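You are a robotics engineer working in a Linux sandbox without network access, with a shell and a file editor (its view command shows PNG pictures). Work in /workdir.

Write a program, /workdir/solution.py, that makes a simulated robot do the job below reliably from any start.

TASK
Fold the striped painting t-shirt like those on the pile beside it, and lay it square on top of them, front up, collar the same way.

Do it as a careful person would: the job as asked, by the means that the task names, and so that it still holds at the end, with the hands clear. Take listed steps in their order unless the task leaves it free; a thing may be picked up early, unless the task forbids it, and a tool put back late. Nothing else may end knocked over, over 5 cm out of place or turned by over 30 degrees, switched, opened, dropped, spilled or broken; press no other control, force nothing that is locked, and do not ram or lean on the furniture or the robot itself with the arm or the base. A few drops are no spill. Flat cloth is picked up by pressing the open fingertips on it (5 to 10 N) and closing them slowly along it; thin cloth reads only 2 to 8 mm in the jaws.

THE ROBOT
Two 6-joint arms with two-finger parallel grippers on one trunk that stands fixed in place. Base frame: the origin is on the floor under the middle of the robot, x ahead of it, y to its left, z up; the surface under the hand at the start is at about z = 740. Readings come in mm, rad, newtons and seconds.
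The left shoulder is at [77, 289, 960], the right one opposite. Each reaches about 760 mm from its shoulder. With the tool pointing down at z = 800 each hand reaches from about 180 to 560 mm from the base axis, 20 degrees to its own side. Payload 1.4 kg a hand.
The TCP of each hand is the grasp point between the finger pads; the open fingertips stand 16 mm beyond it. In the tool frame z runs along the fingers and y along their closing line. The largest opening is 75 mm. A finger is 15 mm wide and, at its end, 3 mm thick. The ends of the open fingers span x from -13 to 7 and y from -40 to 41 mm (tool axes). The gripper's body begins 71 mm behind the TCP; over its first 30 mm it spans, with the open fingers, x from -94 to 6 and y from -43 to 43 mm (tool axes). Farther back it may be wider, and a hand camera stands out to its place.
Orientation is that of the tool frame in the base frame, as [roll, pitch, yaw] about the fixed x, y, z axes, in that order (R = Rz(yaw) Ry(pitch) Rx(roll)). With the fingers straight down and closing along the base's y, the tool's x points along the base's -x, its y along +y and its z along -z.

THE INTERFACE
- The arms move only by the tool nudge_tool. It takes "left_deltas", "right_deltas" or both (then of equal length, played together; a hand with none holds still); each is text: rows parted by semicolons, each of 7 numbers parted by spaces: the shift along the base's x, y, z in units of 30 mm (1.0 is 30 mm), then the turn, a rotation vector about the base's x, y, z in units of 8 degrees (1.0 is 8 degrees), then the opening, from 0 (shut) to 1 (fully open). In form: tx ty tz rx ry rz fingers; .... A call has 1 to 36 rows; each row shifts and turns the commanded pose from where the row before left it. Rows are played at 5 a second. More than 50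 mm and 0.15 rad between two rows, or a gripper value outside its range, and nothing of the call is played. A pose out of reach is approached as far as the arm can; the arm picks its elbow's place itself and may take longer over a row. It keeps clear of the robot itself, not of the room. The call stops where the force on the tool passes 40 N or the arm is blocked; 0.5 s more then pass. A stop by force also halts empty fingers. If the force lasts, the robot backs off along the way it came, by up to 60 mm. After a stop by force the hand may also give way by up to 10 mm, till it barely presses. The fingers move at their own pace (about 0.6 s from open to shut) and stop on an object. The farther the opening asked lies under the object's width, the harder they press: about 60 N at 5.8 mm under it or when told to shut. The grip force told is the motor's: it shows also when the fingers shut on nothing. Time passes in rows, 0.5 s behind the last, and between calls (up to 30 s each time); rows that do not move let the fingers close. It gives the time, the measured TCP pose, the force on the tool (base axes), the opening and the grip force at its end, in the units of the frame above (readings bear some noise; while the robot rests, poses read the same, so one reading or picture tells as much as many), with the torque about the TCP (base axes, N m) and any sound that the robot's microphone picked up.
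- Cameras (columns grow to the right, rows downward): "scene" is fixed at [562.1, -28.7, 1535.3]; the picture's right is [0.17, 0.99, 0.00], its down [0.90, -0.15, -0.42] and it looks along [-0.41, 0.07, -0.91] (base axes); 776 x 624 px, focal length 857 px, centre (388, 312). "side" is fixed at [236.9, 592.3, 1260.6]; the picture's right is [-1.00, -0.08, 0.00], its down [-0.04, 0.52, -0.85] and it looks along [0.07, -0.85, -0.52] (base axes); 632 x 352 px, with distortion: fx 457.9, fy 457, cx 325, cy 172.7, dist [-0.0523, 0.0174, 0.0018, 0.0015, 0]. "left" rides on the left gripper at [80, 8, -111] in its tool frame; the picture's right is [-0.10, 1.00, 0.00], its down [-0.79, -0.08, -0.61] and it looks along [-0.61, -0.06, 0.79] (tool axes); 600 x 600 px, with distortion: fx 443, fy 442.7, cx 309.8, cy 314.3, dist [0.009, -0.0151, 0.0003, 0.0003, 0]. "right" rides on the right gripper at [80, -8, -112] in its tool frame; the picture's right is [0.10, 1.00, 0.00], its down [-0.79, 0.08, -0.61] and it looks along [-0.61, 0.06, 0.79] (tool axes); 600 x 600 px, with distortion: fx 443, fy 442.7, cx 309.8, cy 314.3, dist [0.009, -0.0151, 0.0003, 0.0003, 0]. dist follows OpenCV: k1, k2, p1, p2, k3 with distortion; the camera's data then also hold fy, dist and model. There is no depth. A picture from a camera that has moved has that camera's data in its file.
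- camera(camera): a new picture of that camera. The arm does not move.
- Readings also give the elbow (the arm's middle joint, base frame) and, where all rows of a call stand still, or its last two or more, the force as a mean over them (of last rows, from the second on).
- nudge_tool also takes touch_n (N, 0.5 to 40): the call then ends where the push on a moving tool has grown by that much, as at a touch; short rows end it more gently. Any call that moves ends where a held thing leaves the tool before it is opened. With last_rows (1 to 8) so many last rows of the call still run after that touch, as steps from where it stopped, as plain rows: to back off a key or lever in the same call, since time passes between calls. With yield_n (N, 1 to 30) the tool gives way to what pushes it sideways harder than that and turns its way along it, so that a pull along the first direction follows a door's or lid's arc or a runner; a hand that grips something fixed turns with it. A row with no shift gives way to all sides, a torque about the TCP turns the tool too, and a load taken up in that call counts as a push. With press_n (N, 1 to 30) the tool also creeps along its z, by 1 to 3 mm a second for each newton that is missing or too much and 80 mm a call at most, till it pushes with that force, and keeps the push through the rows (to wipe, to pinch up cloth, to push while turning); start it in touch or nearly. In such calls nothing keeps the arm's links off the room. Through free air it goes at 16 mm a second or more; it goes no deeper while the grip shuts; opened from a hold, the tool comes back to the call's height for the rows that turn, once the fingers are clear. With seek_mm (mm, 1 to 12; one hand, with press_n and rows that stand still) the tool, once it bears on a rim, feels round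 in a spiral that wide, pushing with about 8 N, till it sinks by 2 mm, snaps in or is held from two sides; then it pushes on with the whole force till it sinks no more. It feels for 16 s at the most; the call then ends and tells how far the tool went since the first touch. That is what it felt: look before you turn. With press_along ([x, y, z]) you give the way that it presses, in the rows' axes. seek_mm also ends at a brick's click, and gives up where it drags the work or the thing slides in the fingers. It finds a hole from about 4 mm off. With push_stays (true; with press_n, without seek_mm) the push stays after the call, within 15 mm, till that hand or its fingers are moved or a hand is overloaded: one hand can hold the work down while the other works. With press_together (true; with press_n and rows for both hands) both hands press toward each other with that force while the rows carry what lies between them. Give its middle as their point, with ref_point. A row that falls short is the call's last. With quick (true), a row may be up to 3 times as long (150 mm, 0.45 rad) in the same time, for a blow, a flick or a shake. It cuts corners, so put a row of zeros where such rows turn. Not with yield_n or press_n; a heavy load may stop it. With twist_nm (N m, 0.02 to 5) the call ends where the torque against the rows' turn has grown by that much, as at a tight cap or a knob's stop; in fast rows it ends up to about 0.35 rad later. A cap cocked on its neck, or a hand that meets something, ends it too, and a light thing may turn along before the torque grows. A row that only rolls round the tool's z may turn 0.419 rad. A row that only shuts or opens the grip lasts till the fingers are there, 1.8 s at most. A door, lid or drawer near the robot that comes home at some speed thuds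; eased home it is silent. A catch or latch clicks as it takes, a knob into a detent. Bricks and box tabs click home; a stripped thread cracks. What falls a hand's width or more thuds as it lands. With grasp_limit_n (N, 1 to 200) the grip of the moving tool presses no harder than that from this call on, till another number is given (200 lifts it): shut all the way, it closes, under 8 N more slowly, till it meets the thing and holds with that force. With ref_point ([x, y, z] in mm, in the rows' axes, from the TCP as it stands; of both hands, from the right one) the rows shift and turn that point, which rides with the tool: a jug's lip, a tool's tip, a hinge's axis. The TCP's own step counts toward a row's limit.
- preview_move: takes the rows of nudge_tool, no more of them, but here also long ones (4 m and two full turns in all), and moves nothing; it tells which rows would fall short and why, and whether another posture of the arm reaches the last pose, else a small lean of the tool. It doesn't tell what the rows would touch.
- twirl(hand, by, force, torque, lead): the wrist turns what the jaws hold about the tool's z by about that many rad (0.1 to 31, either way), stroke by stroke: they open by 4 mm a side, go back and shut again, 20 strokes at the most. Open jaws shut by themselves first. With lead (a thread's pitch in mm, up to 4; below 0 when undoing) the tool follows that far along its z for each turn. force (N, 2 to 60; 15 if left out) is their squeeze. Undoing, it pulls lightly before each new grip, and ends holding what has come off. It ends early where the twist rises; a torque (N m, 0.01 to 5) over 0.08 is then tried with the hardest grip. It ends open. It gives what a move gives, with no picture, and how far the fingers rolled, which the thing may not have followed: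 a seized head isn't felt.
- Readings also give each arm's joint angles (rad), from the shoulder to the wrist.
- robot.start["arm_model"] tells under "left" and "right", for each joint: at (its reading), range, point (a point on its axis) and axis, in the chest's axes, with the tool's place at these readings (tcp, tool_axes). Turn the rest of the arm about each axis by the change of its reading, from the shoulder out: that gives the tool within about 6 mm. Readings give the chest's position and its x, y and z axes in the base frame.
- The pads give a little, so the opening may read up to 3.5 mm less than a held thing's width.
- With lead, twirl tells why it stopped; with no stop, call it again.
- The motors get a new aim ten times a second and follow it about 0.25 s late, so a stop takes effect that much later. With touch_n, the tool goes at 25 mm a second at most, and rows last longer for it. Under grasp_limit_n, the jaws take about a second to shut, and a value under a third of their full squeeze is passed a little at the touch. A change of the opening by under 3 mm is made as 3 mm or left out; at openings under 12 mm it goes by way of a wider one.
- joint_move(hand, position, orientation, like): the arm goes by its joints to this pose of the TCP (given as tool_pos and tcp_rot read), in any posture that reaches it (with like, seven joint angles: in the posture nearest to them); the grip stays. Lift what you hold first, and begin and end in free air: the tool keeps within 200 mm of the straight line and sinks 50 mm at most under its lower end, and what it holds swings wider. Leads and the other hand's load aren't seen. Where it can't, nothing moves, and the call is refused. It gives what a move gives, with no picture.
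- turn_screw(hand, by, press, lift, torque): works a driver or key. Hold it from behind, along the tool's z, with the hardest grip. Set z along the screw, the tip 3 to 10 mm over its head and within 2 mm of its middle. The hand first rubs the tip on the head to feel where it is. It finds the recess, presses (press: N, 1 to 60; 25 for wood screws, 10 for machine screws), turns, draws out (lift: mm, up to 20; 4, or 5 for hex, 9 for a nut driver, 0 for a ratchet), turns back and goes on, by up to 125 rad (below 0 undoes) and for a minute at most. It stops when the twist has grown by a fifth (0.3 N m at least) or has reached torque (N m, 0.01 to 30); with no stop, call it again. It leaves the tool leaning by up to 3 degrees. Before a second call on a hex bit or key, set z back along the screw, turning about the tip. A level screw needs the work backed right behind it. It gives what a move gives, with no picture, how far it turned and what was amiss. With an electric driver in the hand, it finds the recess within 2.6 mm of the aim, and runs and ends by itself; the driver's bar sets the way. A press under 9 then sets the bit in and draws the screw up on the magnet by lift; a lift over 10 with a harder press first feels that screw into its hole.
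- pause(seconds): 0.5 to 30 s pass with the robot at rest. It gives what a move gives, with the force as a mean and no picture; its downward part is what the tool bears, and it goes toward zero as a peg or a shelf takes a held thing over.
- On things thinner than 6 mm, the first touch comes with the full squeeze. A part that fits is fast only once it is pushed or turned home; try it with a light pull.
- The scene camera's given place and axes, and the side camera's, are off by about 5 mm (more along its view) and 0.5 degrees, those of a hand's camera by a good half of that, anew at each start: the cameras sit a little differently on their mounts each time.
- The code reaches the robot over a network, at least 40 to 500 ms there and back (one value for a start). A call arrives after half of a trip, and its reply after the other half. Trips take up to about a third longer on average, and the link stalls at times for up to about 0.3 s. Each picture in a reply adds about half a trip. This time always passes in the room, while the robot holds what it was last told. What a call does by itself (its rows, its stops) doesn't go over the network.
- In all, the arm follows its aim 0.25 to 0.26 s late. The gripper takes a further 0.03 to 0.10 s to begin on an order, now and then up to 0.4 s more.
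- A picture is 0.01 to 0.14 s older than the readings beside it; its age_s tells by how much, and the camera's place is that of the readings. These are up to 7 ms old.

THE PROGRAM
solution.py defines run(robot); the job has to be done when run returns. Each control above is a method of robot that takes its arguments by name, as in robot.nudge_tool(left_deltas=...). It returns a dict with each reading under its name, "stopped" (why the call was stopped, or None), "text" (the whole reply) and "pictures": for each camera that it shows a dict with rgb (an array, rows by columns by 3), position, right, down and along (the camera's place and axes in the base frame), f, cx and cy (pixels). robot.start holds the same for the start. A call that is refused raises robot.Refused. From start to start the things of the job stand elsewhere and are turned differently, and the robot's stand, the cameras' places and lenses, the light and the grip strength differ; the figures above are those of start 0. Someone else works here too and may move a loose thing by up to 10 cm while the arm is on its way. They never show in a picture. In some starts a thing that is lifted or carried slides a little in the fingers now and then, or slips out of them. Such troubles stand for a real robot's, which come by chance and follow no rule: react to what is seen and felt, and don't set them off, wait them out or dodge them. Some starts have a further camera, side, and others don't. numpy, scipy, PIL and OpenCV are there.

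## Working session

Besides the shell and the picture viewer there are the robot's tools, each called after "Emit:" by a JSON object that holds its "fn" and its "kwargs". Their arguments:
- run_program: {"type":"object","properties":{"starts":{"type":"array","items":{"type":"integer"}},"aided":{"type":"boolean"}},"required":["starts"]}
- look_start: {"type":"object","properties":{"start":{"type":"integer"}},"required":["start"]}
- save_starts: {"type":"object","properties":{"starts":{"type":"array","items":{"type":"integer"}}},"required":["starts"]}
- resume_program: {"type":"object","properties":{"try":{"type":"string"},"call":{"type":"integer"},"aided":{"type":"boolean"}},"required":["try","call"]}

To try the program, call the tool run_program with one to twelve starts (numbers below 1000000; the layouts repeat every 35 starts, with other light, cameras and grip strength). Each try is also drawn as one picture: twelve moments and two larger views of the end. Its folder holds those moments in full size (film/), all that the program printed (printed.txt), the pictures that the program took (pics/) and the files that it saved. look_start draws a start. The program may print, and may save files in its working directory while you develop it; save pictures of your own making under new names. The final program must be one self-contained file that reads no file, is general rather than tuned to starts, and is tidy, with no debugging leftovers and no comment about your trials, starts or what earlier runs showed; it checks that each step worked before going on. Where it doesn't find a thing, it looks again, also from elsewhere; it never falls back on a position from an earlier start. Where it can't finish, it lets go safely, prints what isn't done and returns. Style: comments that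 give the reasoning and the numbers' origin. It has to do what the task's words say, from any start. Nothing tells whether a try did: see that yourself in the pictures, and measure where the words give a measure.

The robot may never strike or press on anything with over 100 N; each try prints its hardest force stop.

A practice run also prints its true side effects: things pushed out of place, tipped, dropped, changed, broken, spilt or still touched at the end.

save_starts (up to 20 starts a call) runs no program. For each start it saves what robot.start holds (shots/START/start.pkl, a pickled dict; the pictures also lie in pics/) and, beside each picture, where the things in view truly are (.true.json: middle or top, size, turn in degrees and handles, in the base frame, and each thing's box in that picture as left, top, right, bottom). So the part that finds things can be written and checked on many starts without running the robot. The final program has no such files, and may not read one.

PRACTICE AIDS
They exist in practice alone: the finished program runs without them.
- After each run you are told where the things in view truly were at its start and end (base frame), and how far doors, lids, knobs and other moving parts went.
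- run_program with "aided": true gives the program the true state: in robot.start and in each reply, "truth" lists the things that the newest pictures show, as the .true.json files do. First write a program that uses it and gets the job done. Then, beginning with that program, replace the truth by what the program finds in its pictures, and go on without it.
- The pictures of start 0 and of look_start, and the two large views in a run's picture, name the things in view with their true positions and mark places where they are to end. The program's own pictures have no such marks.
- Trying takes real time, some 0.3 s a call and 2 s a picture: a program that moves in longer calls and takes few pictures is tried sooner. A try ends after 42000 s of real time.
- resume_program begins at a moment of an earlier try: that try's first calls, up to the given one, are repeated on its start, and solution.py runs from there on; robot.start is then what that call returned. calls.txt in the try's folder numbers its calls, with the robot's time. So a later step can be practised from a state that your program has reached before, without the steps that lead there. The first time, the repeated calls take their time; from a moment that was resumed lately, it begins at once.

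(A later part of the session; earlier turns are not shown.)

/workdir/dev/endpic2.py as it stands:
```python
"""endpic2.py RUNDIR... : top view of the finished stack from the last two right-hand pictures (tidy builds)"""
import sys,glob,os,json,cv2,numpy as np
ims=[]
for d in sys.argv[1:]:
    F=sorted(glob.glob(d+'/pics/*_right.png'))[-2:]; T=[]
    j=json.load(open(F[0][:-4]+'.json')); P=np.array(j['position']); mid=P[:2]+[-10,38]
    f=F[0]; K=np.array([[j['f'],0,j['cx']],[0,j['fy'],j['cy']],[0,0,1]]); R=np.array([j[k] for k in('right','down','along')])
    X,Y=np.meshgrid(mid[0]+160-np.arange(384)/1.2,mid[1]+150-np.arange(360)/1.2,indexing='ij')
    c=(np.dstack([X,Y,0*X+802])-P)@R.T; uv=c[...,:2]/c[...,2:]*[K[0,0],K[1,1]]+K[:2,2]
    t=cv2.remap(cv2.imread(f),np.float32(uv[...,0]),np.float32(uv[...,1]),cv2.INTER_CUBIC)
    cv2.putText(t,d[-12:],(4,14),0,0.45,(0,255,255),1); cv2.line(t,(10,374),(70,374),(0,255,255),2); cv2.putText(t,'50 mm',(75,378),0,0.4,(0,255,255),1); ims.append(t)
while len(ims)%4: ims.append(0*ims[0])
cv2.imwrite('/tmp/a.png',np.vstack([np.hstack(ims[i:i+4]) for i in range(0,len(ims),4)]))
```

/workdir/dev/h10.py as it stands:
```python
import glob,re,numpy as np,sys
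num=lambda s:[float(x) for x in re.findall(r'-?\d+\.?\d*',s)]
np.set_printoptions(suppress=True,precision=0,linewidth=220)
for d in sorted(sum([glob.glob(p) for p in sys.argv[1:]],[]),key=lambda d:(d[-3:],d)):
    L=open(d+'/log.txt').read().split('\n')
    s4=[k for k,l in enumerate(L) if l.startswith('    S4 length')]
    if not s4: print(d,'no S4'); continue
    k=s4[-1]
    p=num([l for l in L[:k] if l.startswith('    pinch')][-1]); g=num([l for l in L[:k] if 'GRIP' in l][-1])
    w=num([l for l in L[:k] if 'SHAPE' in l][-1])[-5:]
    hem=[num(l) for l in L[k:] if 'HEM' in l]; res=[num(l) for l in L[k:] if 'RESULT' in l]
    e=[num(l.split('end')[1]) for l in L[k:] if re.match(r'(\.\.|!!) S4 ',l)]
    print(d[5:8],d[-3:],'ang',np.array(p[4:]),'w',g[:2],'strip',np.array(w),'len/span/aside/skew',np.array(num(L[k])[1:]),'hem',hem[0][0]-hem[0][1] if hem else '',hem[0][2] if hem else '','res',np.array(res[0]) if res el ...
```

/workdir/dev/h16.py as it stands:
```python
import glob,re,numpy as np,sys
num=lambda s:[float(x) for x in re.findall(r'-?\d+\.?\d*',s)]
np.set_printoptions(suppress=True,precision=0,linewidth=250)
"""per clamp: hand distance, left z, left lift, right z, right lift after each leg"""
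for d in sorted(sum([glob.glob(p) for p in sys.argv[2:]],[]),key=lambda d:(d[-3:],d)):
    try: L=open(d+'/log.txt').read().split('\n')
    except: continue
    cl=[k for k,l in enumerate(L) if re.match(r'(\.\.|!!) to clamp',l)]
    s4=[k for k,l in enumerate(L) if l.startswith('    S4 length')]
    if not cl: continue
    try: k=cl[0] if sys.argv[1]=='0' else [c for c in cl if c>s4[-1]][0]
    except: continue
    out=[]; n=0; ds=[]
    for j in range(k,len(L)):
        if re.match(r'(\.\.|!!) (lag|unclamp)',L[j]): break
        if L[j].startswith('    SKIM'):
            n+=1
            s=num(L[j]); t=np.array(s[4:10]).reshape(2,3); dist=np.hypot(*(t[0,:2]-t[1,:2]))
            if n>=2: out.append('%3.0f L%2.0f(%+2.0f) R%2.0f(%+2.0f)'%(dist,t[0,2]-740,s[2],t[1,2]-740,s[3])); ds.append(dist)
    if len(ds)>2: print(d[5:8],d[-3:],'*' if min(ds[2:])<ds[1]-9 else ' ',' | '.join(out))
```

Emit:
{"fn": "run_program", "kwargs": {"starts": [316,184,302,229,238,323,233,241,287,320,237,209], "aided": true}}

```text
start 316: the program ran to its end; ended at 220 s after 145 calls; force stops 0; side effects: none; picture: runs/030_start316/film.png
truly, at the start (base frame, mm): striped t-shirt middle [411.0, -8.0, 742.0], its own corners (two of the hem, then the upper outer ends) [[177.0, 155.0, 742.0], [183.0, -178.0, 742.0], [530.0, -258.0, 743.0], [522.0, 246.0, 743.0]], the middle of its top edge [614.0, -4.0, 742.0], 100% lying open; folded striped t-shirt middle [330.0, -425.0, 771.0], turned -89.0 degrees; folded striped t-shirt middle [340.0, -421.0, 750.0], turned -91.0 degrees
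truly, at the end (base frame, mm): striped t-shirt middle [332.0, -433.0, 793.0], its own corners (two of the hem, then the upper outer ends) [[429.0, -405.0, 795.0], [419.0, -466.0, 788.0], [355.0, -390.0, 805.0], [389.0, -366.0, 791.0]], the middle of its top edge [438.0, -432.0, 790.0], 28% lying open; folded striped t-shirt middle [339.0, -422.0, 771.0], turned -91.0 degrees; folded striped t-shirt middle [354.0, -427.0, 750.0], turned -91.0 degrees

start 184: the program ran to its end; ended at 295 s after 211 calls; force stops 0; side effects: none; picture: runs/030_start184/film.png
truly, at the start (base frame, mm): striped t-shirt middle [528.0, 93.0, 742.0], its own corners (two of the hem, then the upper outer ends) [[302.0, 267.0, 742.0], [291.0, -66.0, 742.0], [635.0, -163.0, 743.0], [651.0, 342.0, 743.0]], the middle of its top edge [731.0, 87.0, 742.0], 100% lying open; folded striped t-shirt middle [430.0, -325.0, 771.0], turned -89.0 degrees; folded striped t-shirt middle [440.0, -320.0, 750.0], turned -91.0 degrees
truly, at the end (base frame, mm): striped t-shirt middle [420.0, -323.0, 791.0], its own corners (two of the hem, then the upper outer ends) [[512.0, -301.0, 791.0], [513.0, -339.0, 791.0], [474.0, -302.0, 792.0], [474.0, -256.0, 794.0]], the middle of its top edge [530.0, -340.0, 784.0], 29% lying open; folded striped t-shirt middle [438.0, -332.0, 771.0], turned -92.0 degrees; folded striped t-shirt middle [447.0, -336.0, 750.0], turned -94.0 degrees
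Not done: the shirt is not folded square on the pile (it stands out over the pile's edge by 29 mm).

start 302: the program ran to its end; ended at 322 s after 175 calls; force stops 0; side effects: none; picture: runs/030_start302/film.png
truly, at the start (base frame, mm): striped t-shirt middle [418.0, 42.0, 742.0], its own corners (two of the hem, then the upper outer ends) [[203.0, 229.0, 742.0], [172.0, -102.0, 742.0], [509.0, -220.0, 743.0], [556.0, 282.0, 743.0]], the middle of its top edge [620.0, 23.0, 742.0], 100% lying open; folded striped t-shirt middle [330.0, -425.0, 771.0], turned -89.0 degrees; folded striped t-shirt middle [340.0, -421.0, 750.0], turned -91.0 degrees
truly, at the end (base frame, mm): striped t-shirt middle [342.0, -421.0, 795.0], its own corners (two of the hem, then the upper outer ends) [[445.0, -389.0, 789.0], [433.0, -413.0, 788.0], [363.0, -392.0, 807.0], [386.0, -381.0, 791.0]], the middle of its top edge [443.0, -426.0, 795.0], 28% lying open; folded striped t-shirt middle [330.0, -426.0, 771.0], turned -89.0 degrees; folded striped t-shirt middle [340.0, -429.0, 750.0], turned -91.0 degrees

start 229: the program ran to its end; ended at 275 s after 186 calls; force stops 0; side effects: none; picture: runs/030_start229/film.png
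truly, at the start (base frame, mm): striped t-shirt middle [485.0, -28.0, 742.0], its own corners (two of the hem, then the upper outer ends) [[293.0, 182.0, 742.0], [224.0, -143.0, 742.0], [545.0, -299.0, 743.0], [649.0, 195.0, 743.0]], the middle of its top edge [684.0, -70.0, 742.0], 100% lying open; folded striped t-shirt middle [380.0, -475.0, 771.0], turned -89.0 degrees; folded striped t-shirt middle [390.0, -471.0, 750.0], turned -91.0 degrees
truly, at the end (base frame, mm): striped t-shirt middle [364.0, -470.0, 794.0], its own corners (two of the hem, then the upper outer ends) [[472.0, -448.0, 791.0], [468.0, -480.0, 788.0], [402.0, -450.0, 807.0], [385.0, -451.0, 793.0]], the middle of its top edge [458.0, -478.0, 796.0], 29% lying open; folded striped t-shirt middle [374.0, -478.0, 771.0], turned -90.0 degrees; folded striped t-shirt middle [388.0, -481.0, 750.0], turned -91.0 degrees
Not done: the shirt is not folded square on the pile (it stands out over the pile's edge by 26 mm).

start 238: the program ran to its end; ended at 269 s after 179 calls; force stops 0; side effects: none; picture: runs/030_start238/film.png
truly, at the start (base frame, mm): striped t-shirt middle [422.0, 12.0, 742.0], its own corners (two of the hem, then the upper outer ends) [[188.0, 175.0, 742.0], [193.0, -158.0, 742.0], [541.0, -238.0, 743.0], [533.0, 266.0, 743.0]], the middle of its top edge [625.0, 16.0, 742.0], 100% lying open
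truly, at the end (base frame, mm): striped t-shirt middle [405.0, -471.0, 794.0], its own corners (two of the hem, then the upper outer ends) [[487.0, -423.0, 792.0], [482.0, -476.0, 787.0], [414.0, -433.0, 810.0], [440.0, -466.0, 796.0]], the middle of its top edge [514.0, -470.0, 771.0], 29% lying open; folded striped t-shirt middle [394.0, -466.0, 771.0], turned -87.0 degrees; folded striped t-shirt middle [409.0, -461.0, 750.0], turned -86.0 degrees

start 323: the program ran to its end; ended at 263 s after 159 calls; force stops 0; side effects: none; picture: runs/030_start323/film.png
truly, at the start (base frame, mm): striped t-shirt middle [457.0, 64.0, 742.0], its own corners (two of the hem, then the upper outer ends) [[220.0, 223.0, 742.0], [232.0, -110.0, 742.0], [581.0, -184.0, 743.0], [563.0, 321.0, 743.0]], the middle of its top edge [660.0, 72.0, 742.0], 100% lying open; folded striped t-shirt middle [330.0, -425.0, 771.0], turned -89.0 degrees; folded striped t-shirt middle [340.0, -421.0, 750.0], turned -91.0 degrees
truly, at the end (base frame, mm): striped t-shirt middle [325.0, -432.0, 794.0], its own corners (two of the hem, then the upper outer ends) [[423.0, -401.0, 795.0], [417.0, -461.0, 788.0], [348.0, -375.0, 799.0], [378.0, -401.0, 793.0]], the middle of its top edge [437.0, -422.0, 793.0], 27% lying open; folded striped t-shirt middle [331.0, -425.0, 771.0], turned -90.0 degrees; folded striped t-shirt middle [343.0, -429.0, 750.0], turned -92.0 degrees

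start 233: the program ran to its end; ended at 234 s after 141 calls; force stops 0; side effects: none; picture: runs/030_start233/film.png
truly, at the start (base frame, mm): striped t-shirt middle [402.0, 40.0, 742.0], its own corners (two of the hem, then the upper outer ends) [[165.0, 199.0, 742.0], [176.0, -133.0, 742.0], [525.0, -208.0, 743.0], [509.0, 296.0, 743.0]], the middle of its top edge [605.0, 47.0, 742.0], 100% lying open; folded striped t-shirt middle [330.0, -425.0, 771.0], turned -89.0 degrees; folded striped t-shirt middle [340.0, -421.0, 750.0], turned -91.0 degrees
truly, at the end (base frame, mm): striped t-shirt middle [331.0, -426.0, 794.0], its own corners (two of the hem, then the upper outer ends) [[421.0, -392.0, 791.0], [418.0, -445.0, 792.0], [364.0, -376.0, 796.0], [398.0, -422.0, 791.0]], the middle of its top edge [440.0, -428.0, 783.0], 29% lying open; folded striped t-shirt middle [334.0, -428.0, 771.0], turned -89.0 degrees; folded striped t-shirt middle [347.0, -431.0, 750.0], turned -91.0 degrees

start 241: the program ran to its end; ended at 232 s after 158 calls; force stops 0; side effects: none; picture: runs/030_start241/film.png
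truly, at the start (base frame, mm): striped t-shirt middle [416.0, 103.0, 742.0], its own corners (two of the hem, then the upper outer ends) [[184.0, 269.0, 742.0], [185.0, -64.0, 742.0], [532.0, -149.0, 743.0], [530.0, 356.0, 743.0]], the middle of its top edge [619.0, 104.0, 742.0], 100% lying open; folded striped t-shirt middle [330.0, -375.0, 771.0], turned -89.0 degrees; folded striped t-shirt middle [340.0, -371.0, 750.0], turned -91.0 degrees
truly, at the end (base frame, mm): striped t-shirt middle [334.0, -373.0, 794.0], its own corners (two of the hem, then the upper outer ends) [[430.0, -354.0, 791.0], [438.0, -390.0, 792.0], [351.0, -319.0, 805.0], [372.0, -353.0, 792.0]], the middle of its top edge [441.0, -377.0, 794.0], 27% lying open; folded striped t-shirt middle [336.0, -374.0, 771.0], turned -90.0 degrees; folded striped t-shirt middle [350.0, -377.0, 750.0], turned -91.0 degrees

start 287: the program ran to its end; ended at 305 s after 179 calls; force stops 0; side effects: none; picture: runs/030_start287/film.png
truly, at the start (base frame, mm): striped t-shirt middle [446.0, 98.0, 742.0], its own corners (two of the hem, then the upper outer ends) [[186.0, 215.0, 742.0], [252.0, -111.0, 742.0], [609.0, -126.0, 743.0], [508.0, 368.0, 743.0]], the middle of its top edge [645.0, 139.0, 742.0], 100% lying open; folded striped t-shirt middle [330.0, -375.0, 771.0], turned -89.0 degrees; folded striped t-shirt middle [340.0, -371.0, 750.0], turned -91.0 degrees
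truly, at the end (base frame, mm): striped t-shirt middle [323.0, -368.0, 794.0], its own corners (two of the hem, then the upper outer ends) [[410.0, -350.0, 794.0], [411.0, -384.0, 796.0], [364.0, -336.0, 806.0], [363.0, -347.0, 790.0]], the middle of its top edge [427.0, -366.0, 789.0], 29% lying open; folded striped t-shirt middle [325.0, -375.0, 771.0], turned -89.0 degrees; folded striped t-shirt middle [338.0, -377.0, 750.0], turned -91.0 degrees

start 320: the program ran to its end; ended at 268 s after 168 calls; force stops 0; side effects: none; picture: runs/030_start320/film.png
truly, at the start (base frame, mm): striped t-shirt middle [455.0, 38.0, 742.0], its own corners (two of the hem, then the upper outer ends) [[176.0, 98.0, 742.0], [308.0, -207.0, 742.0], [660.0, -148.0, 743.0], [460.0, 315.0, 743.0]], the middle of its top edge [641.0, 118.0, 742.0], 100% lying open; folded striped t-shirt middle [330.0, -425.0, 771.0], turned -89.0 degrees; folded striped t-shirt middle [340.0, -421.0, 750.0], turned -91.0 degrees
truly, at the end (base frame, mm): striped t-shirt middle [342.0, -418.0, 794.0], its own corners (two of the hem, then the upper outer ends) [[430.0, -385.0, 792.0], [435.0, -424.0, 789.0], [376.0, -375.0, 803.0], [394.0, -410.0, 786.0]], the middle of its top edge [450.0, -430.0, 786.0], 28% lying open; folded striped t-shirt middle [352.0, -413.0, 771.0], turned -88.0 degrees; folded striped t-shirt middle [366.0, -405.0, 750.0], turned -84.0 degrees

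start 237: the program ran to its end; ended at 232 s after 159 calls; force stops 0; side effects: none; picture: runs/030_start237/film.png
truly, at the start (base frame, mm): striped t-shirt middle [462.0, 12.0, 742.0], its own corners (two of the hem, then the upper outer ends) [[230.0, 177.0, 742.0], [231.0, -156.0, 742.0], [578.0, -240.0, 743.0], [576.0, 265.0, 743.0]], the middle of its top edge [665.0, 13.0, 742.0], 100% lying open; folded striped t-shirt middle [330.0, -425.0, 771.0], turned -89.0 degrees; folded striped t-shirt middle [340.0, -421.0, 750.0], turned -91.0 degrees
truly, at the end (base frame, mm): striped t-shirt middle [338.0, -432.0, 793.0], its own corners (two of the hem, then the upper outer ends) [[412.0, -423.0, 791.0], [411.0, -471.0, 788.0], [372.0, -368.0, 806.0], [369.0, -421.0, 791.0]], the middle of its top edge [459.0, -413.0, 781.0], 30% lying open; folded striped t-shirt middle [342.0, -425.0, 771.0], turned -92.0 degrees; folded striped t-shirt middle [353.0, -430.0, 750.0], turned -92.0 degrees

start 209: the program ran to its end; ended at 293 s after 176 calls; force stops 0; side effects: none; picture: runs/030_start209/film.png
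truly, at the start (base frame, mm): striped t-shirt middle [451.0, 79.0, 742.0], its own corners (two of the hem, then the upper outer ends) [[191.0, 198.0, 742.0], [256.0, -129.0, 742.0], [613.0, -146.0, 743.0], [514.0, 349.0, 743.0]], the middle of its top edge [650.0, 119.0, 742.0], 100% lying open; folded striped t-shirt middle [330.0, -375.0, 771.0], turned -89.0 degrees; folded striped t-shirt middle [340.0, -371.0, 750.0], turned -91.0 degrees
truly, at the end (base frame, mm): striped t-shirt middle [328.0, -376.0, 793.0], its own corners (two of the hem, then the upper outer ends) [[413.0, -356.0, 795.0], [415.0, -406.0, 789.0], [369.0, -322.0, 797.0], [372.0, -374.0, 790.0]], the middle of its top edge [437.0, -381.0, 778.0], 29% lying open; folded striped t-shirt middle [322.0, -374.0, 771.0], turned -92.0 degrees; folded striped t-shirt middle [334.0, -379.0, 750.0], turned -92.0 degrees
```

```bash
cd /workdir && python3 dev/h10.py 'runs/030_*'; python3 dev/h16.py 0 'runs/030_*'; python3 dev/h16.py 1 'runs/030_*'; for d in runs/030_*; do echo -n "$d "; grep '  OFF' $d/log.txt | sed -n '3,9p' | sed 's/    OFF//' | awk '{gsub(/[][]/," "); printf "(%d %d %.0f) ", $1,$2,$3}'; grep -c 'to clamp slack' $d/log.txt; done; grep -E 'leant|TROUBLE' runs/030_*/log.txt | cut -c1-250; python3 dev/endpic2.py runs/030_*
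```

```text
030 184 ang [-57.  20.   7.  29.  25.   7.] w [2.2, 2.6] strip [184. 176. 178. 177. 166.] len/span/aside/skew [393. 146.  -2. -11.] hem 21.0 1.0 res [ -7.  -5. -10.  29.]
030 209 ang [-56.  20.   7.  30.  17.   7.] w [6.2, 5.1] strip [179. 177. 184. 186. 184.] len/span/aside/skew [394. 143.   2.  -4.] hem 1.0 3.0 res [ 6. -9. 16.  6.]
030 229 ang [-56.  20.   7.  31.  22.   7.] w [1.9, 2.2] strip [187. 173. 166. 168. 171.] len/span/aside/skew [386. 149.  -9.  -6.] hem 25.0 -6.0 res [  0.  -2. -10.  26.]
030 233 ang [-58.  20.   7.  29.  16.   7.] w [5.3, 2.5] strip [188. 176. 177. 178. 176.] len/span/aside/skew [393. 150.  -4.   3.] hem 4.0 6.0 res [ 6. -7.  3. 14.]
030 237 ang [-56.  20.   7.  31.  16.   7.] w [3.2, 2.9] strip [181. 173. 167. 175. 176.] len/span/aside/skew [395. 141.  -2.  -6.] hem 7.0 -1.0 res [  5. -14.   5.  12.]
030 238 ang [-57.  20.   7.  30.  16.   7.] w [3.4, 3.1] strip [185. 180. 183. 184. 181.] len/span/aside/skew [399. 148.  -1.  -1.] hem -12.0 -11.0 res [  4. -14.  12.   4.]
030 241 ang [-58.  20.   7.  29.  16.   7.] w [2.9, 2.5] strip [177. 172. 176. 177. 168.] len/span/aside/skew [400. 142.   0.  -7.] hem -4.0 -4.0 res [ 6. -3.  3.  4.]
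030 287 ang [-58.  20.   7.  29.  14.   7.] w [3.6, 2.7] strip [187. 174. 172. 174. 173.] len/span/aside/skew [391. 150.  -5.  -3.] hem 10.0 1.0 res [ 6. -5.  3. 17.]
030 302 ang [-58.  20.   7.  29.  13.   7.] w [3.1, 2.0] strip [184. 174. 166. 171. 163.] len/span/aside/skew [398. 147.  -4.   5.] hem -7.0 -19.0 res [  7. -12.  15.  11.]
030 316 ang [-58.  20.   7.  29.  21.   7.] w [2.3, 2.3] strip [181. 174. 178. 180. 175.] len/span/aside/skew [396. 144.   1.  -8.] hem 11.0 -13.0 res [  6. -15.  -2.   5.]
030 320 ang [-57.  20.   7.  30.  17.   7.] w [3.1, 3.1] strip [183. 180. 181. 180. 170.] len/span/aside/skew [395. 145.   3.  -6.] hem 15.0 -1.0 res [  1. -12.  -9.  -0.]
030 323 ang [-57.  20.   7.  30.  15.   7.] w [2.8, 2.2] strip [177. 175. 178. 183. 181.] len/span/aside/skew [399. 141.   2.  -3.] hem 6.0 8.0 res [  6. -11.   5.   2.]
030 184   180 L 9(-3) R12(+4) | 176 L 9(-3) R14(+4) | 178 L 5(-3) R16(+2) | 181 L 7(-1) R 7(-2) | 183 L 9(-1) R12(+3)
030 209   178 L 8(-2) R13(+3) | 175 L 8(-2) R13(+2) | 180 L 8(-1) R14(+2) | 183 L 6(-0) R13(-0) | 183 L 7(-0) R10(-2)
030 229   183 L10(-1) R14(+3) | 181 L 6(-2) R14(+1) | 186 L 6(+0) R14(-1) | 190 L 8(+1) R13(-3) | 187 L 9(+1) R 4(-4)
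030 233   175 L 8(-2) R12(+1) | 173 L 8(-1) R12(+1) | 175 L 8(-1) R15(+1) | 179 L 7(-0) R13(-2) | 182 L 9(-0) R 9(-3)
030 237   181 L 7(-2) R12(+2) | 177 L 6(-0) R14(+2) | 183 L 6(-0) R14(+1) | 185 L 6(-0) R13(-1) | 188 L 8(-0) R 8(-3)
030 238   176 L10(-1) R12(+2) | 171 L10(-2) R13(+2) | 172 L 9(-3) R14(+1) | 177 L 8(-3) R13(-2) | 176 L 8(-1) R 7(-3)
030 241   181 L 5(-4) R12(+2) | 178 L 6(-2) R12(+3) | 177 L 6(-2) R16(+3) | 180 L 7(-2) R12(-1) | 180 L 7(-2) R10(-0)
030 287   183 L 9(-1) R13(+4) | 181 L 9(-1) R13(+3) | 181 L 7(-0) R13(+2) | 182 L 9(+1) R12(+0) | 183 L 7(+1) R 5(-0)
030 302   174 L 9(-1) R11(+0) | 163 L11(-0) R11(+1) | 171 L 8(-2) R13(+2) | 178 L 6(-1) R14(+1) | 179 L 6(+1) R 6(-1)
030 316   184 L 6(-1) R13(+3) | 182 L 6(+1) R13(+2) | 187 L 6(+1) R13(+1) | 187 L 7(+1) R13(-0) | 187 L 7(+1) R10(-1)
030 320   182 L 9(+0) R13(+1) | 179 L 6(+0) R13(-0) | 181 L 6(+2) R12(-1) | 178 L10(+2) R 8(-2) | 180 L 9(+1) R12(+2)
030 323   175 L 9(-2) R12(+1) | 171 L 9(-2) R12(+1) | 179 L 7(-2) R14(+1) | 183 L 7(+0) R12(-2) | 183 L 9(+0) R 6(-2)
030 184   187 L 9(+0) R12(+1) | 182 L 9(+0) R11(+2) | 178 L 7(+0) R 7(+2) | 176 L 4(+2) R10(+7) | 174 L 9(+2) R16(+9)
030 209   187 L10(-1) R13(+1) | 181 L 8(-2) R15(+0) | 175 L 5(-1) R 2(-3) | 173 L 4(+1) R13(+7) | 174 L 6(+1) R15(+6)
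030 229   189 L 9(-0) R14(+2) | 185 L 9(-0) R16(-1) | 183 L 7(-1) R 3(-5) | 181 L 5(+2) R 9(+4) | 180 L 4(+2) R14(+7)
030 233 * 184 L 9(-1) R14(-1) | 181 L 9(-2) R 9(-3) | 175 L 6(-1) R 4(-1) | 172 L 5(+1) R14(+7) | 172 L 6(+1) R14(+6)
030 237 * 191 L10(-2) R13(+3) | 185 L 8(-3) R17(+2) | 182 L 7(-2) R 3(-3) | 178 L 6(+0) R13(+6) | 175 L 6(+0) R14(+6)
030 238   181 L11(-2) R13(-3) | 177 L 9(-4) R11(-4) | 171 L 6(-4) R 4(-3) | 169 L 4(-0) R13(+5) | 170 L 8(+0) R14(+3)
030 241   185 L10(-2) R15(+3) | 180 L12(-3) R14(-0) | 176 L 6(-5) R 2(-2) | 176 L 5(-2) R12(+8) | 177 L 4(+0) R13(+7)
030 287   186 L 8(-2) R14(+1) | 183 L 9(-2) R12(-1) | 177 L 6(-1) R 2(-1) | 178 L 4(-0) R14(+9) | 180 L 4(-0) R13(+7)
030 302 * 182 L 9(-1) R15(+3) | 179 L 8(-1) R14(-0) | 167 L 4(-0) R 3(-2) | 164 L 7(+1) R14(+7) | 168 L 5(+1) R14(+5)
030 316   191 L10(+2) R16(-6) | 186 L 8(+1) R12(-8) | 183 L 8(+2) R 3(-8) | 182 L 7(+4) R11(+1) | 180 L 5(+4) R14(+2)
030 320   184 L10(+0) R15(-2) | 180 L 9(-1) R13(-5) | 177 L 8(-1) R 2(-6) | 177 L 6(-0) R 9(+5) | 177 L 5(+2) R15(+7)
030 323 * 186 L 9(-0) R14(-1) | 183 L10(-1) R12(-3) | 175 L 6(-2) R 3(-3) | 170 L 6(+1) R13(+6) | 170 L 7(+2) R14(+5)
runs/030_start184 (-2 5 4) (-2 2 3) (-3 -1 3) 4
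runs/030_start209 (-2 -22 -1) (-2 -1 1) 3
runs/030_start229 (2 -7 3) (3 0 3) (4 3 3) 4
runs/030_start233 (0 -5 2) 2
runs/030_start237 (-1 -7 1) 2
runs/030_start238 (-6 4 3) (-7 1 4) (-7 0 4) 4
runs/030_start241 (-2 0 3) 2
runs/030_start287 (-1 -12 4) (-3 2 3) 3
runs/030_start302 (-2 -7 3) (-4 5 3) (-6 4 4) 4
runs/030_start316 (2 -11 1) 3
runs/030_start320 (-7 5 2) 2
runs/030_start323 (0 -11 2) 2
runs/030_start184/log.txt:TROUBLE check_stack Trouble("it stands out over the pile's edge by 29 mm")
runs/030_start229/log.txt:TROUBLE check_stack Trouble("it stands out over the pile's edge by 26 mm")
```

View /tmp/a.png

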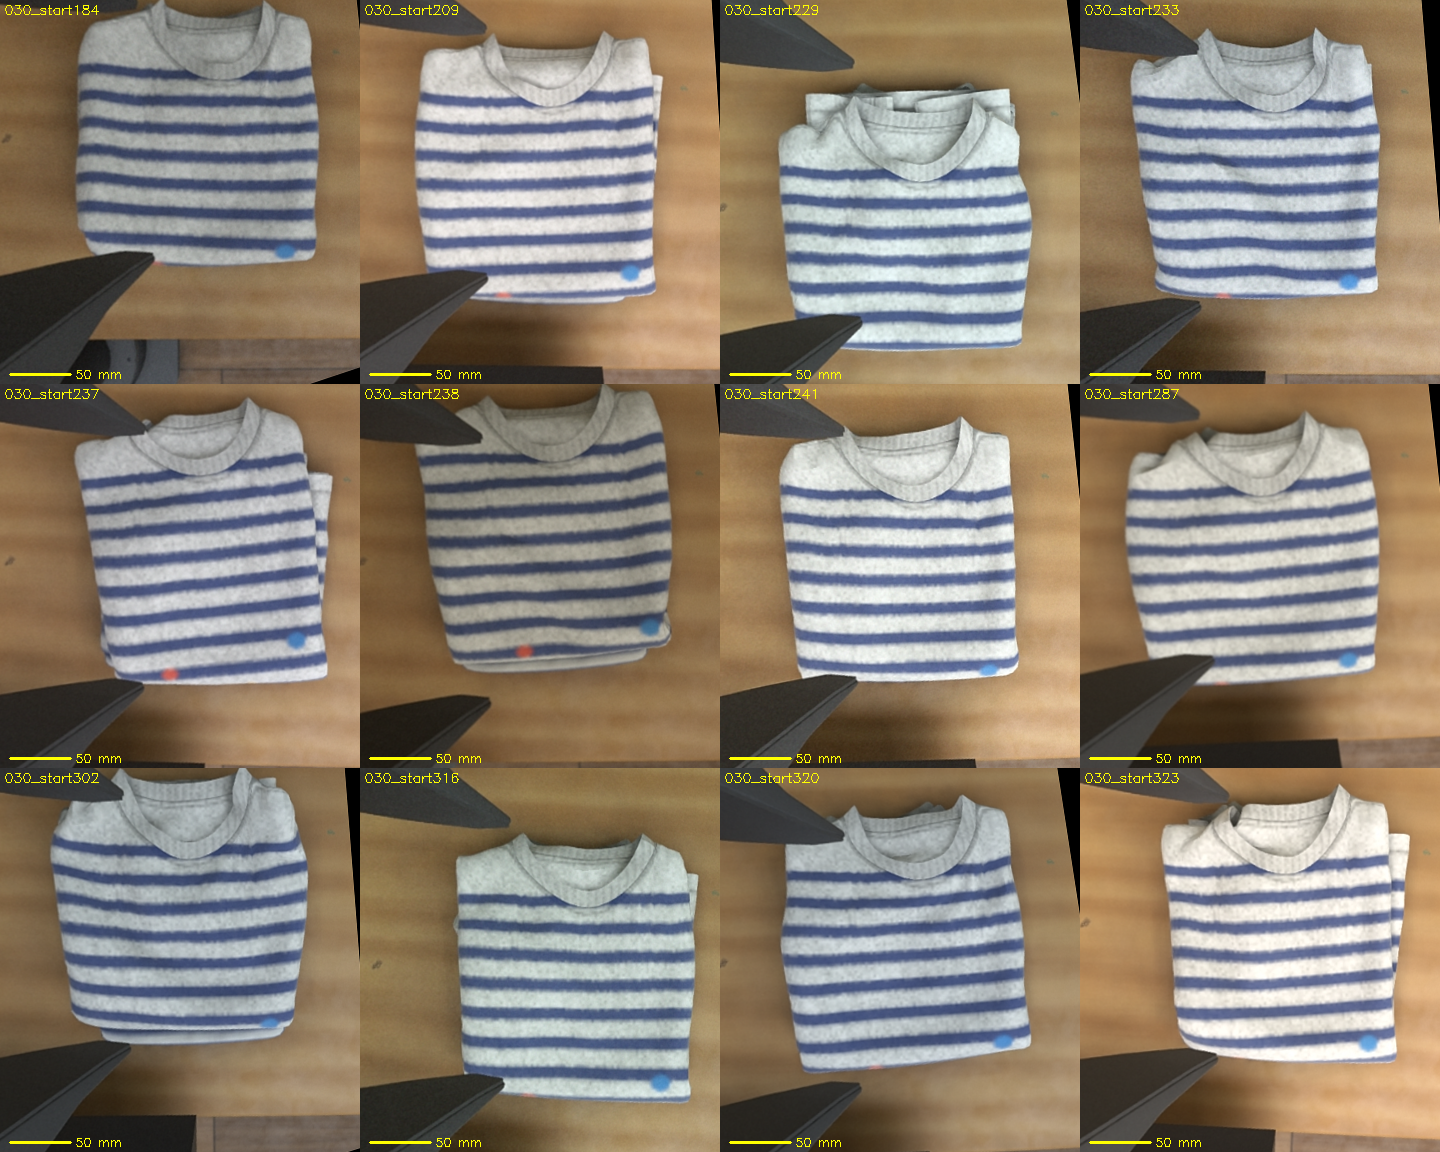

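```bash
cd /workdir && for s in 184 229 241; do echo "== $s"; grep -E 'SHAPE|TRUTH shape hirt' runs/030_start$s/log.txt | cut -c1-220 | tail -2; awk '/  OFF/{n=NR} {a[NR]=$0} END{for(i=n-4;i<=NR;i++) print a[i]}' runs/030_start$s/log.txt | grep -vE '^\[' | awk '/RESULT/{print; exit} {print}' | cut -c1-210; done
```

```text
== 184
    TRUTH shape hirt [527. 169. 747.] [556. 390. 761. 587. 374. 755. 433.  84. 746. 528.  48. 767.] [486. -26. 742.] [768.]
    SHAPE angle -11.8 ends [ 59.5 498.9] corners [391.6  79.2 575.6  77.7] [400.7 497.8 574.5 494.7] widths [184.  175.6 178.1 177.2 165.5]
    PILE [ 456.4 -178.4   81.7  224.1  184. ] meant [ 460.  -177.4   78.2  226.3  185.9] agree 0.98 1.00 stripes [-11.  32.  57.  23.]
    TRUTH pile  low [ 466. -167.  750.] [-11.] [0]
    TRUTH pile t up [ 451. -175.  771.] [-9.] [0]
    TRUTH pile hirt [527. 169. 747.] [556. 390. 761. 587. 374. 755. 433.  84. 746. 528.  48. 767.] [486. -26. 742.] [768.]
    OFF [-3.3 -1.7] 3.468069712604148
    edge moved [10. 10.]
    pinch [413.6   6.  571.7 -22.3] [-56.8  20.    7.   28.9  24.6   7. ]
.. hover slack/stand/table/gap [  8. 146.  83.  17.] spare 0 of 13 end [414.   6. 779. -57.  20.   7. 571. -23. 780.  29.  32.   6.]
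     off [-1.7 -2.2  0.9 -3.  -4.2 -6.2] F [-3.8, 4.5, 0.2] [10.6, 4.5, -2.4] w [44.  44.2]
    HOVER agree 0.52 0.86
.. pinch slack/stand/table/gap [ 11. 137.  65.  16.] spare 0 of 16 end [429.  16. 743. -57.  20.   7. 559.  -2. 744.  29.  24.   7.]
     off [-6.8 -6.7 -1.   5.8 -7.1 -0.3] F [-4.9, 0.6, 11.8] [-4.3, -5.1, 11.7] w [2.2 2.6]
    GRIP [2.2 2.6] lag [ 6.6  6.8 -5.   7.5]
    S4 length 393 span 146 aside -2 skew -11.4
.. pull slack/stand/table/gap [  7. 134.  86.  15.] spare 0 of 13 end [ 383. -162.  935.  -53.   55.   -5.  528. -178.  925.   34.   18.   -6.]
     off [ 1.9  5.3 -6.2 -4.   3.6 -5.6] F [-4.2, 7.2, 0.0] [10.9, 3.9, 1.2] w [2.2 2.6]
    TRUTH hem  low [ 466. -167.  750.] [-11.] [0]
    TRUTH hem t up [ 451. -175.  771.] [-9.] [0]
    TRUTH hem hirt [465. -45. 805.] [ 470.  154.  759.  501.  142.  755.  387. -115.  862.  488. -125.  870.] [ 451. -188.  923.] [942.]
    HEM end 348 expected 327 swing 1 beside -1.00
.. drag slack/stand/table/gap [  8. 143. 195.  47.] spare 0 of 10 end [ 357. -339. 1042.  -61.   70.   -0.  502. -355. 1032.   34.   33.    0.]
     off [ 3.4  5.4 -3.9 -2.5  2.2 -8.3] F [-6.2, 14.6, -5.4] [5.0, -0.4, 2.0] w [2.2 2.6]
.. S4 slack/stand/table/gap [ 10. 102. 127.  15.] spare 0 of 17 end [ 392. -108.  821.  -16.   23.  -33.  534. -141.  819.   29.    8.  -26.]
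     off [ 3.3 -1.1  5.4 -5.8  1.6  1.4] F [2.6, -3.2, 1.2] [-1.7, -2.0, 2.0] w [2.2 2.4]
.. release slack/stand/table/gap [  8. 102. 126.  16.] spare 0 of 6 end [ 397.  -74.  891.  -14.   26.  -34.  539. -106.  889.   33.   13.  -26.]
     off [-1.2  1.7 -4.9 -1.3 -3.7 -3.9] F [3.9, -2.2, -1.7] [-9.5, -6.4, -3.3] w [28.2 27.5]
.. aside slack/stand/table/gap [  8. 158. 206.  21.] spare 0 of 8 end [ 360.  240. 1000.  -45.    0.    0.  539. -106.  889.   33.   13.  -26.]
     off [ 3.2 -2.2 -3.5 -1.4 -3.4 -2.3] F [-4.6, 0.6, -3.8] [-3.9, -2.8, -1.9] w [28.2 27.5]
.. see pile slack/stand/table/gap [  7. 237. 227. 143.] spare 0 of 9 end [ 360.  240. 1000.  -45.    0.    0.  400. -128. 1045.   97.  -11.  -18.]
     off [ 2.2 -1.9 -3.  -0.4  2.6 -2.5] F [0.1, -0.6, -0.4] [5.6, 5.7, 4.2] w [28.2 74.6]
.. see pile slack/stand/table/gap [  8. 237. 337. 175.] spare 0 of 3 end [ 360.  240. 1000.  -45.    0.    0.  400. -203. 1045.   95.  -16.  -15.]
     off [ 2.2 -1.9 -3.  -2.   3.1 -4.9] F [-0.3, -0.6, -1.8] [5.0, 4.7, 4.4] w [28.2 74.6]
.. see pile slack/stand/table/gap [  8. 237. 337. 242.] spare 0 of 3 end [ 360.  240. 1000.  -45.    0.    0.  400. -278. 1045.   93.  -18.  -11.]
     off [ 2.3 -1.8 -3.  -0.1  2.9 -6.5] F [0.7, 0.2, -1.0] [5.0, 2.7, 3.3] w [28.2 74.6]
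    TRUTH done  low [ 466. -167.  750.] [-11.] [0]
    TRUTH done t up [ 451. -175.  771.] [-9.] [0]
    TRUTH done hirt [ 439. -191.  792.] [ 429.  -97.  791.  467. -102.  791.  426. -136.  792.  383. -129.  793.] [471. -85. 784.] [826.]
    RESULT [-7.4 -5.4] [-10.2  28.9]
== 229
    TRUTH shape hirt [506. 177. 747.] [513. 400. 760. 551. 379. 754. 416.  85. 746. 504.  80. 765.] [460. -10. 742.] [768.]
    SHAPE angle -10.7 ends [ 56.5 490.2] corners [370.6  81.7 557.3  73.9] [386.8 486.8 557.6 484.5] widths [187.2 172.6 165.9 168.1 170.9]
    PILE [ 456.3 -168.4   82.1  225.4  184.8] meant [ 451.6 -170.7   79.3  228.1  187.1] agree 0.95 1.00 stripes [-12.  24.  54.  30.]
    TRUTH pile  low [ 465. -156.  750.] [-10.] [0]
    TRUTH pile t up [ 450. -165.  771.] [-8.] [0]
    TRUTH pile hirt [506. 177. 747.] [513. 400. 760. 551. 379. 754. 416.  85. 746. 504.  80. 765.] [460. -10. 742.] [768.]
    OFF [4.2 3.1] 2.8576553962623166
    edge moved [13.  6.]
    pinch [395.1  18.6 556.  -12.4] [-55.7  20.    7.   31.   22.2   7. ]
.. hover slack/stand/table/gap [  3. 131.  93.  33.] spare 0 of 13 end [395.  18. 779. -56.  20.   7. 556. -13. 780.  33.  28.   6.]
     off [-0.1  0.1 -1.6 -0.4 -3.4 -6.8] F [-6.5, 6.8, 0.5] [12.6, 6.7, -3.1] w [44. 44.]
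    HOVER agree 0.49 0.95
.. pinch slack/stand/table/gap [ 11. 121.  70.  24.] spare 0 of 16 end [410.  29. 743. -56.  20.   7. 543.   8. 744.  31.  22.   7.]
     off [-6.2 -8.3  0.4  6.8 -9.1 -0.3] F [-4.1, 0.0, 11.2] [-0.9, -3.4, 10.2] w [1.9 2.2]
    GRIP [1.9 2.2] lag [ 6.   8.5 -6.5  9.3]
    S4 length 386 span 149 aside -9 skew -6.2
.. pull slack/stand/table/gap [  8. 130.  90.  15.] spare 0 of 13 end [ 375. -149.  933.  -53.   55.   -5.  523. -167.  927.   34.   19.   -5.]
     off [-2.   3.2 -3.  -3.2  3.5 -3.2] F [-4.5, 8.0, -0.4] [10.6, 3.5, 1.6] w [1.9 2.2]
    TRUTH hem  low [ 465. -156.  750.] [-10.] [0]
    TRUTH hem t up [ 450. -165.  771.] [-8.] [0]
    TRUTH hem hirt [461. -38. 805.] [ 465.  167.  760.  501.  146.  754.  382. -115.  869.  461. -107.  854.] [ 434. -185.  917.] [941.]
    HEM end 344 expected 319 swing -6 beside -1.00
.. drag slack/stand/table/gap [  8. 140. 194.  55.] spare 0 of 9 end [ 351. -320. 1041.  -61.   67.   -1.  500. -336. 1033.   34.   33.    0.]
     off [ 1.4  3.2 -2.3  0.3  2.5 -6.4] F [-4.8, 13.1, -3.9] [-3.4, 1.5, -5.4] w [1.9 2.2]
.. S4 slack/stand/table/gap [ 12.  94. 126.  14.] spare 0 of 17 end [ 383.  -98.  821.  -16.   24.  -33.  530. -128.  819.   30.    9.  -26.]
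     off [ 2.6 -1.8  3.  -0.1  1.3  0.6] F [0.7, -0.4, 3.9] [-10.3, -8.1, -0.8] w [1.9 1.9]
.. release slack/stand/table/gap [  8.  93. 123.  16.] spare 0 of 6 end [388. -63. 891. -14.  26. -37. 534. -93. 889.  36.  12. -27.]
     off [-2.1  2.  -6.5  1.1 -0.2 -5.1] F [5.2, -5.8, -0.6] [-6.0, -5.5, -2.7] w [27.8 27.8]
.. aside slack/stand/table/gap [  8. 148. 206.  17.] spare 0 of 8 end [ 360.  240. 1000.  -45.    0.    0.  534.  -93.  889.   36.   12.  -27.]
     off [-1.9 -4.6 -5.3  0.4 -0.1 -2.9] F [3.6, -1.1, 2.7] [-0.3, -0.4, -0.6] w [27.8 27.8]
.. see pile slack/stand/table/gap [  7. 239. 226. 119.] spare 0 of 9 end [ 360.  240. 1000.  -45.    0.    0.  400. -118. 1045.   97.  -10.  -18.]
     off [-1.8 -3.3 -5.1  1.2 -0.4 -0.5] F [0.4, -0.2, -1.6] [4.3, 5.1, 4.6] w [27.8 74.7]
.. see pile slack/stand/table/gap [  8. 239. 337. 152.] spare 0 of 3 end [ 360.  240. 1000.  -45.    0.    0.  400. -193. 1045.   94.  -16.  -16.]
     off [-1.8 -3.3 -5.  -1.4  1.7 -1.5] F [-0.7, -1.4, -0.6] [3.0, 2.7, 2.7] w [27.8 74.7]
.. see pile slack/stand/table/gap [  8. 239. 337. 215.] spare 0 of 3 end [ 360.  240. 1000.  -45.    0.    0.  400. -268. 1045.   93.  -18.  -11.]
     off [-1.8 -3.4 -5.1  1.1  1.3  1. ] F [0.2, -0.5, -1.2] [0.9, 1.6, 0.4] w [27.8 74.7]
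    TRUTH done  low [ 465. -156.  750.] [-10.] [0]
    TRUTH done t up [ 450. -165.  771.] [-8.] [0]
    TRUTH done hirt [ 440. -174.  795.] [ 434.  -64.  791.  465.  -73.  790.  425. -134.  807.  425. -150.  793.] [463. -83. 798.] [824.]
    RESULT [ 0.5 -2. ] [-10.4  26.1]
== 241
    TRUTH shape hirt [499. 169. 747.] [523. 390. 756. 562. 374. 759. 403.  85. 747. 508.  65. 763.] [459. -26. 742.] [769.]
    SHAPE angle -12.5 ends [ 61.4 502.6] corners [366.9  77.  544.1  75.6] [371.2 499.1 544.3 500.6] widths [176.8 172.3 175.5 176.8 168.3]
    PILE [ 426.  -173.8   80.1  223.7  183. ] meant [ 429.4 -168.9   77.5  226.8  186.5] agree 0.93 1.00 stripes [-10.  33.  57.  23.]
    TRUTH pile  low [ 432. -160.  750.] [-12.] [0]
    TRUTH pile t up [ 421. -172.  771.] [-11.] [0]
    TRUTH pile hirt [499. 169. 747.] [523. 390. 756. 562. 374. 759. 403.  85. 747. 508.  65. 763.] [459. -26. 742.] [769.]
    OFF [-2.2  0.5] 2.569597542785104
    edge moved [8. 8.]
    pinch [387.4   3.2 541.2 -26.3] [-57.5  20.    7.   29.1  16.1   7. ]
.. hover slack/stand/table/gap [  7. 123. 109.  39.] spare 0 of 13 end [388.   3. 779. -57.  20.   7. 542. -26. 779.  29.  21.   6.]
     off [-1.1  2.4  0.4  1.2 -1.   1.3] F [-4.3, 5.3, 0.4] [8.8, 4.0, -1.1] w [43.9 43.8]
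    HOVER agree 0.47 0.98
.. pinch slack/stand/table/gap [ 10. 113.  75.  28.] spare 0 of 16 end [403.  13. 743. -57.  20.   7. 530.  -5. 743.  29.  16.   7.]
     off [ -5.4  -4.5  -0.8   5.3 -10.5  -1.3] F [-2.4, -1.5, 11.2] [1.9, -2.6, 10.4] w [2.9 2.5]
    GRIP [2.9 2.5] lag [ 5.3  4.6 -6.3 10. ]
    S4 length 400 span 142 aside 0 skew -6.9
.. pull slack/stand/table/gap [  8. 116.  96.  16.] spare 0 of 13 end [ 358. -155.  933.  -55.   55.   -5.  498. -176.  927.   32.   17.   -5.]
     off [-1.1  5.6 -2.7 -3.   4.3 -5.4] F [-3.0, 5.3, -1.2] [5.8, 2.3, 1.5] w [2.9 2.5]
    TRUTH hem  low [ 432. -160.  750.] [-12.] [0]
    TRUTH hem t up [ 421. -172.  771.] [-11.] [0]
    TRUTH hem hirt [438. -42. 806.] [ 459.  152.  754.  486.  142.  759.  354. -113.  864.  456. -115.  860.] [ 422. -181.  921.] [938.]
    HEM end 331 expected 335 swing -4 beside -1.00
.. drag slack/stand/table/gap [  8. 127. 194.  71.] spare 0 of 9 end [ 328. -323. 1041.  -63.   63.   -1.  469. -344. 1033.   32.   33.    0.]
     off [ 5.3  5.2  1.2 -2.7  1.7 -8.1] F [2.6, -8.8, 2.4] [-3.1, 2.8, -4.1] w [2.9 2.5]
.. S4 slack/stand/table/gap [ 16.  79. 127.  15.] spare 0 of 17 end [ 368. -104.  821.  -16.   24.  -33.  506. -137.  819.   27.    7.  -26.]
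     off [ 4.1 -2.3  4.5 -3.2 -1.1  0.3] F [2.7, -2.3, -0.1] [-8.4, -5.7, 0.3] w [2.7 2.3]
.. release slack/stand/table/gap [  8.  78. 126.  16.] spare 0 of 6 end [ 374.  -69.  891.  -16.   25.  -34.  512. -103.  889.   29.    8.  -26.]
     off [-2.4  1.7 -3.4  0.1 -2.1 -5.9] F [0.8, -1.2, -3.3] [-8.2, -6.7, -1.2] w [27.7 28.3]
.. aside slack/stand/table/gap [  8. 147. 207.  16.] spare 0 of 8 end [ 360.  240. 1000.  -45.    0.   -0.  512. -103.  889.   29.    8.  -26.]
     off [ 0.1 -0.1 -1.6 -0.1 -2.  -4.5] F [4.8, -2.3, 1.6] [-1.3, -1.9, -1.7] w [27.7 28.3]
!! see pile slack/stand/table/gap [ -3. 236. 227. 156.] spare 0 of 9 end [ 360.  240. 1000.  -45.    0.   -0.  400. -124. 1045.   64.    4.  -14.]
     off [ 0.2 -0.2 -1.6 -0.6  2.4 -3.9] F [0.6, -0.5, 0.0] [5.1, 3.0, 2.7] w [27.7 75. ]
.. see pile slack/stand/table/gap [  8. 236. 337. 183.] spare 0 of 5 end [ 360.  240. 1000.  -45.    0.   -0.  400. -199. 1045.   94.  -16.  -14.]
     off [ 0.2 -0.2 -1.6 -1.2  4.3 -2.5] F [0.0, 0.6, -0.4] [1.2, 2.9, -0.3] w [27.7 75. ]
.. see pile slack/stand/table/gap [  8. 236. 337. 247.] spare 0 of 2 end [ 360.  240. 1000.  -45.    0.   -0.  400. -274. 1045.   92.  -18.  -10.]
     off [ 0.2 -0.2 -1.5 -1.1  2.5 -0.3] F [0.1, -0.5, -1.3] [3.8, 3.5, 2.9] w [27.7 75. ]
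    TRUTH done  low [ 432. -160.  750.] [-12.] [0]
    TRUTH done t up [ 421. -172.  771.] [-11.] [0]
    TRUTH done hirt [ 419. -173.  795.] [ 419.  -76.  791.  455.  -75.  793.  370. -147.  806.  407. -133.  792.] [443. -70. 795.] [821.]
    RESULT [ 5.6 -2.8] [3.3 3.7]
```

```bash
cd /workdir && ls runs/030_start184/ runs/030_start229 | grep top | tr '\n' ' '; python3 dev/crop.py /tmp/b.png 4 200,640,-380,300 1.0 runs/030_start184/top*_hem.png runs/030_start184/top*_done.png runs/030_start229/top*_hem.png runs/030_start229/top*_done.png; cat dev/crop.py
```

```text
top01.pkl top01_cal.png top02.pkl top02_pile.png top03.pkl top03_cal.png top04.pkl top04_pile.png top05.pkl top05_cal.png top06.pkl top06_pile.png top07.pkl top07_shape.png top08.pkl top08_shape.png top09.pkl top09_pile.png top10.pkl top10_pile.png top11.pkl top11_pile.png top12.pkl top12_pile.png top13.pkl top13_pile.png top14.pkl top14_hem.png top15.pkl top15_done.png top16.pkl top16_pile.png top17.pkl top17_pile.png top18.pkl top18_pile.png top01.pkl top01_cal.png top02.pkl top02_pile.png top03.pkl top03_shape.png top04.pkl top04_shape.png top05.pkl top05_pile.png top06.pkl top06_pile.png top07.pkl top07_pile.png top08.pkl top08_pile.png top09.pkl top09_pile.png top10.pkl top10_hem.png top11.pkl top11_done.png top12.pkl top12_pile.png top13.pkl top13_pile.png top14.pkl top14_pile.png import cv2, numpy as np, sys, glob
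# crop.py OUT cols x0,x1,y0,y1 scale files ; top maps are x up,y left; CORNER=(130,-720), 660x1260
out, cols = sys.argv[1], int(sys.argv[2]); x0,x1,y0,y1 = map(int, sys.argv[3].split(',')); sc=float(sys.argv[4])
ims=[]
for f in sys.argv[5:]:
    im=cv2.imread(f); H,W=im.shape[:2]
    r0,r1=H-(x1-130),H-(x0-130); c0,c1=W-(y1+720),W-(y0+720)
    c=im[max(r0,0):r1,max(c0,0):c1].copy(); c=cv2.resize(c,None,fx=sc,fy=sc,interpolation=cv2.INTER_AREA if sc<1 else cv2.INTER_CUBIC)
    for x in range((x0//100+1)*100,x1,100): cv2.line(c,(0,int((x1-x)*sc)),(8,int((x1-x)*sc)),(0,255,255),1); cv2.putText(c,str(x),(10,int((x1-x)*sc)+4),0,.35,(0,255,255),1)
    for y in range((y0//100+1)*100,y1,100): cv2.line(c,(int((y1-y)*sc),c.shape[0]-8),(int((y1-y)*sc),c.shape[0]),(0,255,255),1); cv2.putText(c,str(y),(int((y1-y)*sc)-10,c.shape[0]-10),0,.35,(0,255,255),1)
    cv2.putText(c,f.replace('runs/',''),(40,12),0,.4,(0,255,255),1); ims.append(c)
h,w=ims[0].shape[:2]; rows=(len(ims)+cols-1)//cols
M=np.zeros((rows*h,cols*w,3),np.uint8)
for k,i in enumerate(ims): M[k//cols*h:k//cols*h+i.shape[0],k%cols*w:k%cols*w+i.shape[1]]=i
cv2.imwrite(out,M)
```

```bash
cd /workdir && python3 dev/crop.py /tmp/b.png 3 280,640,-340,260 0.95 runs/030_start184/top08_shape.png runs/030_start229/top04_shape.png runs/030_start241/top*4_shape.png runs/030_start184/top*_hem.png runs/030_start229/top*_hem.png runs/030_start241/top*_hem.png runs/030_start184/top*_done.png runs/030_start229/top*_done.png runs/030_start241/top*_done.png; ls runs/030_start241 | grep shape
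```

```text
top05_shape.png
top06_shape.png[ WARN:0@0.041] global loadsave.cpp:275 findDecoder imread_('runs/030_start241/top*4_shape.png'): can't open/read file: check file path/integrity
Traceback (most recent call last):
  File "/workdir/dev/crop.py", line 6, in <module>
    im=cv2.imread(f); H,W=im.shape[:2]
                          ^^^^^^^^
AttributeError: 'NoneType' object has no attribute 'shape'
```

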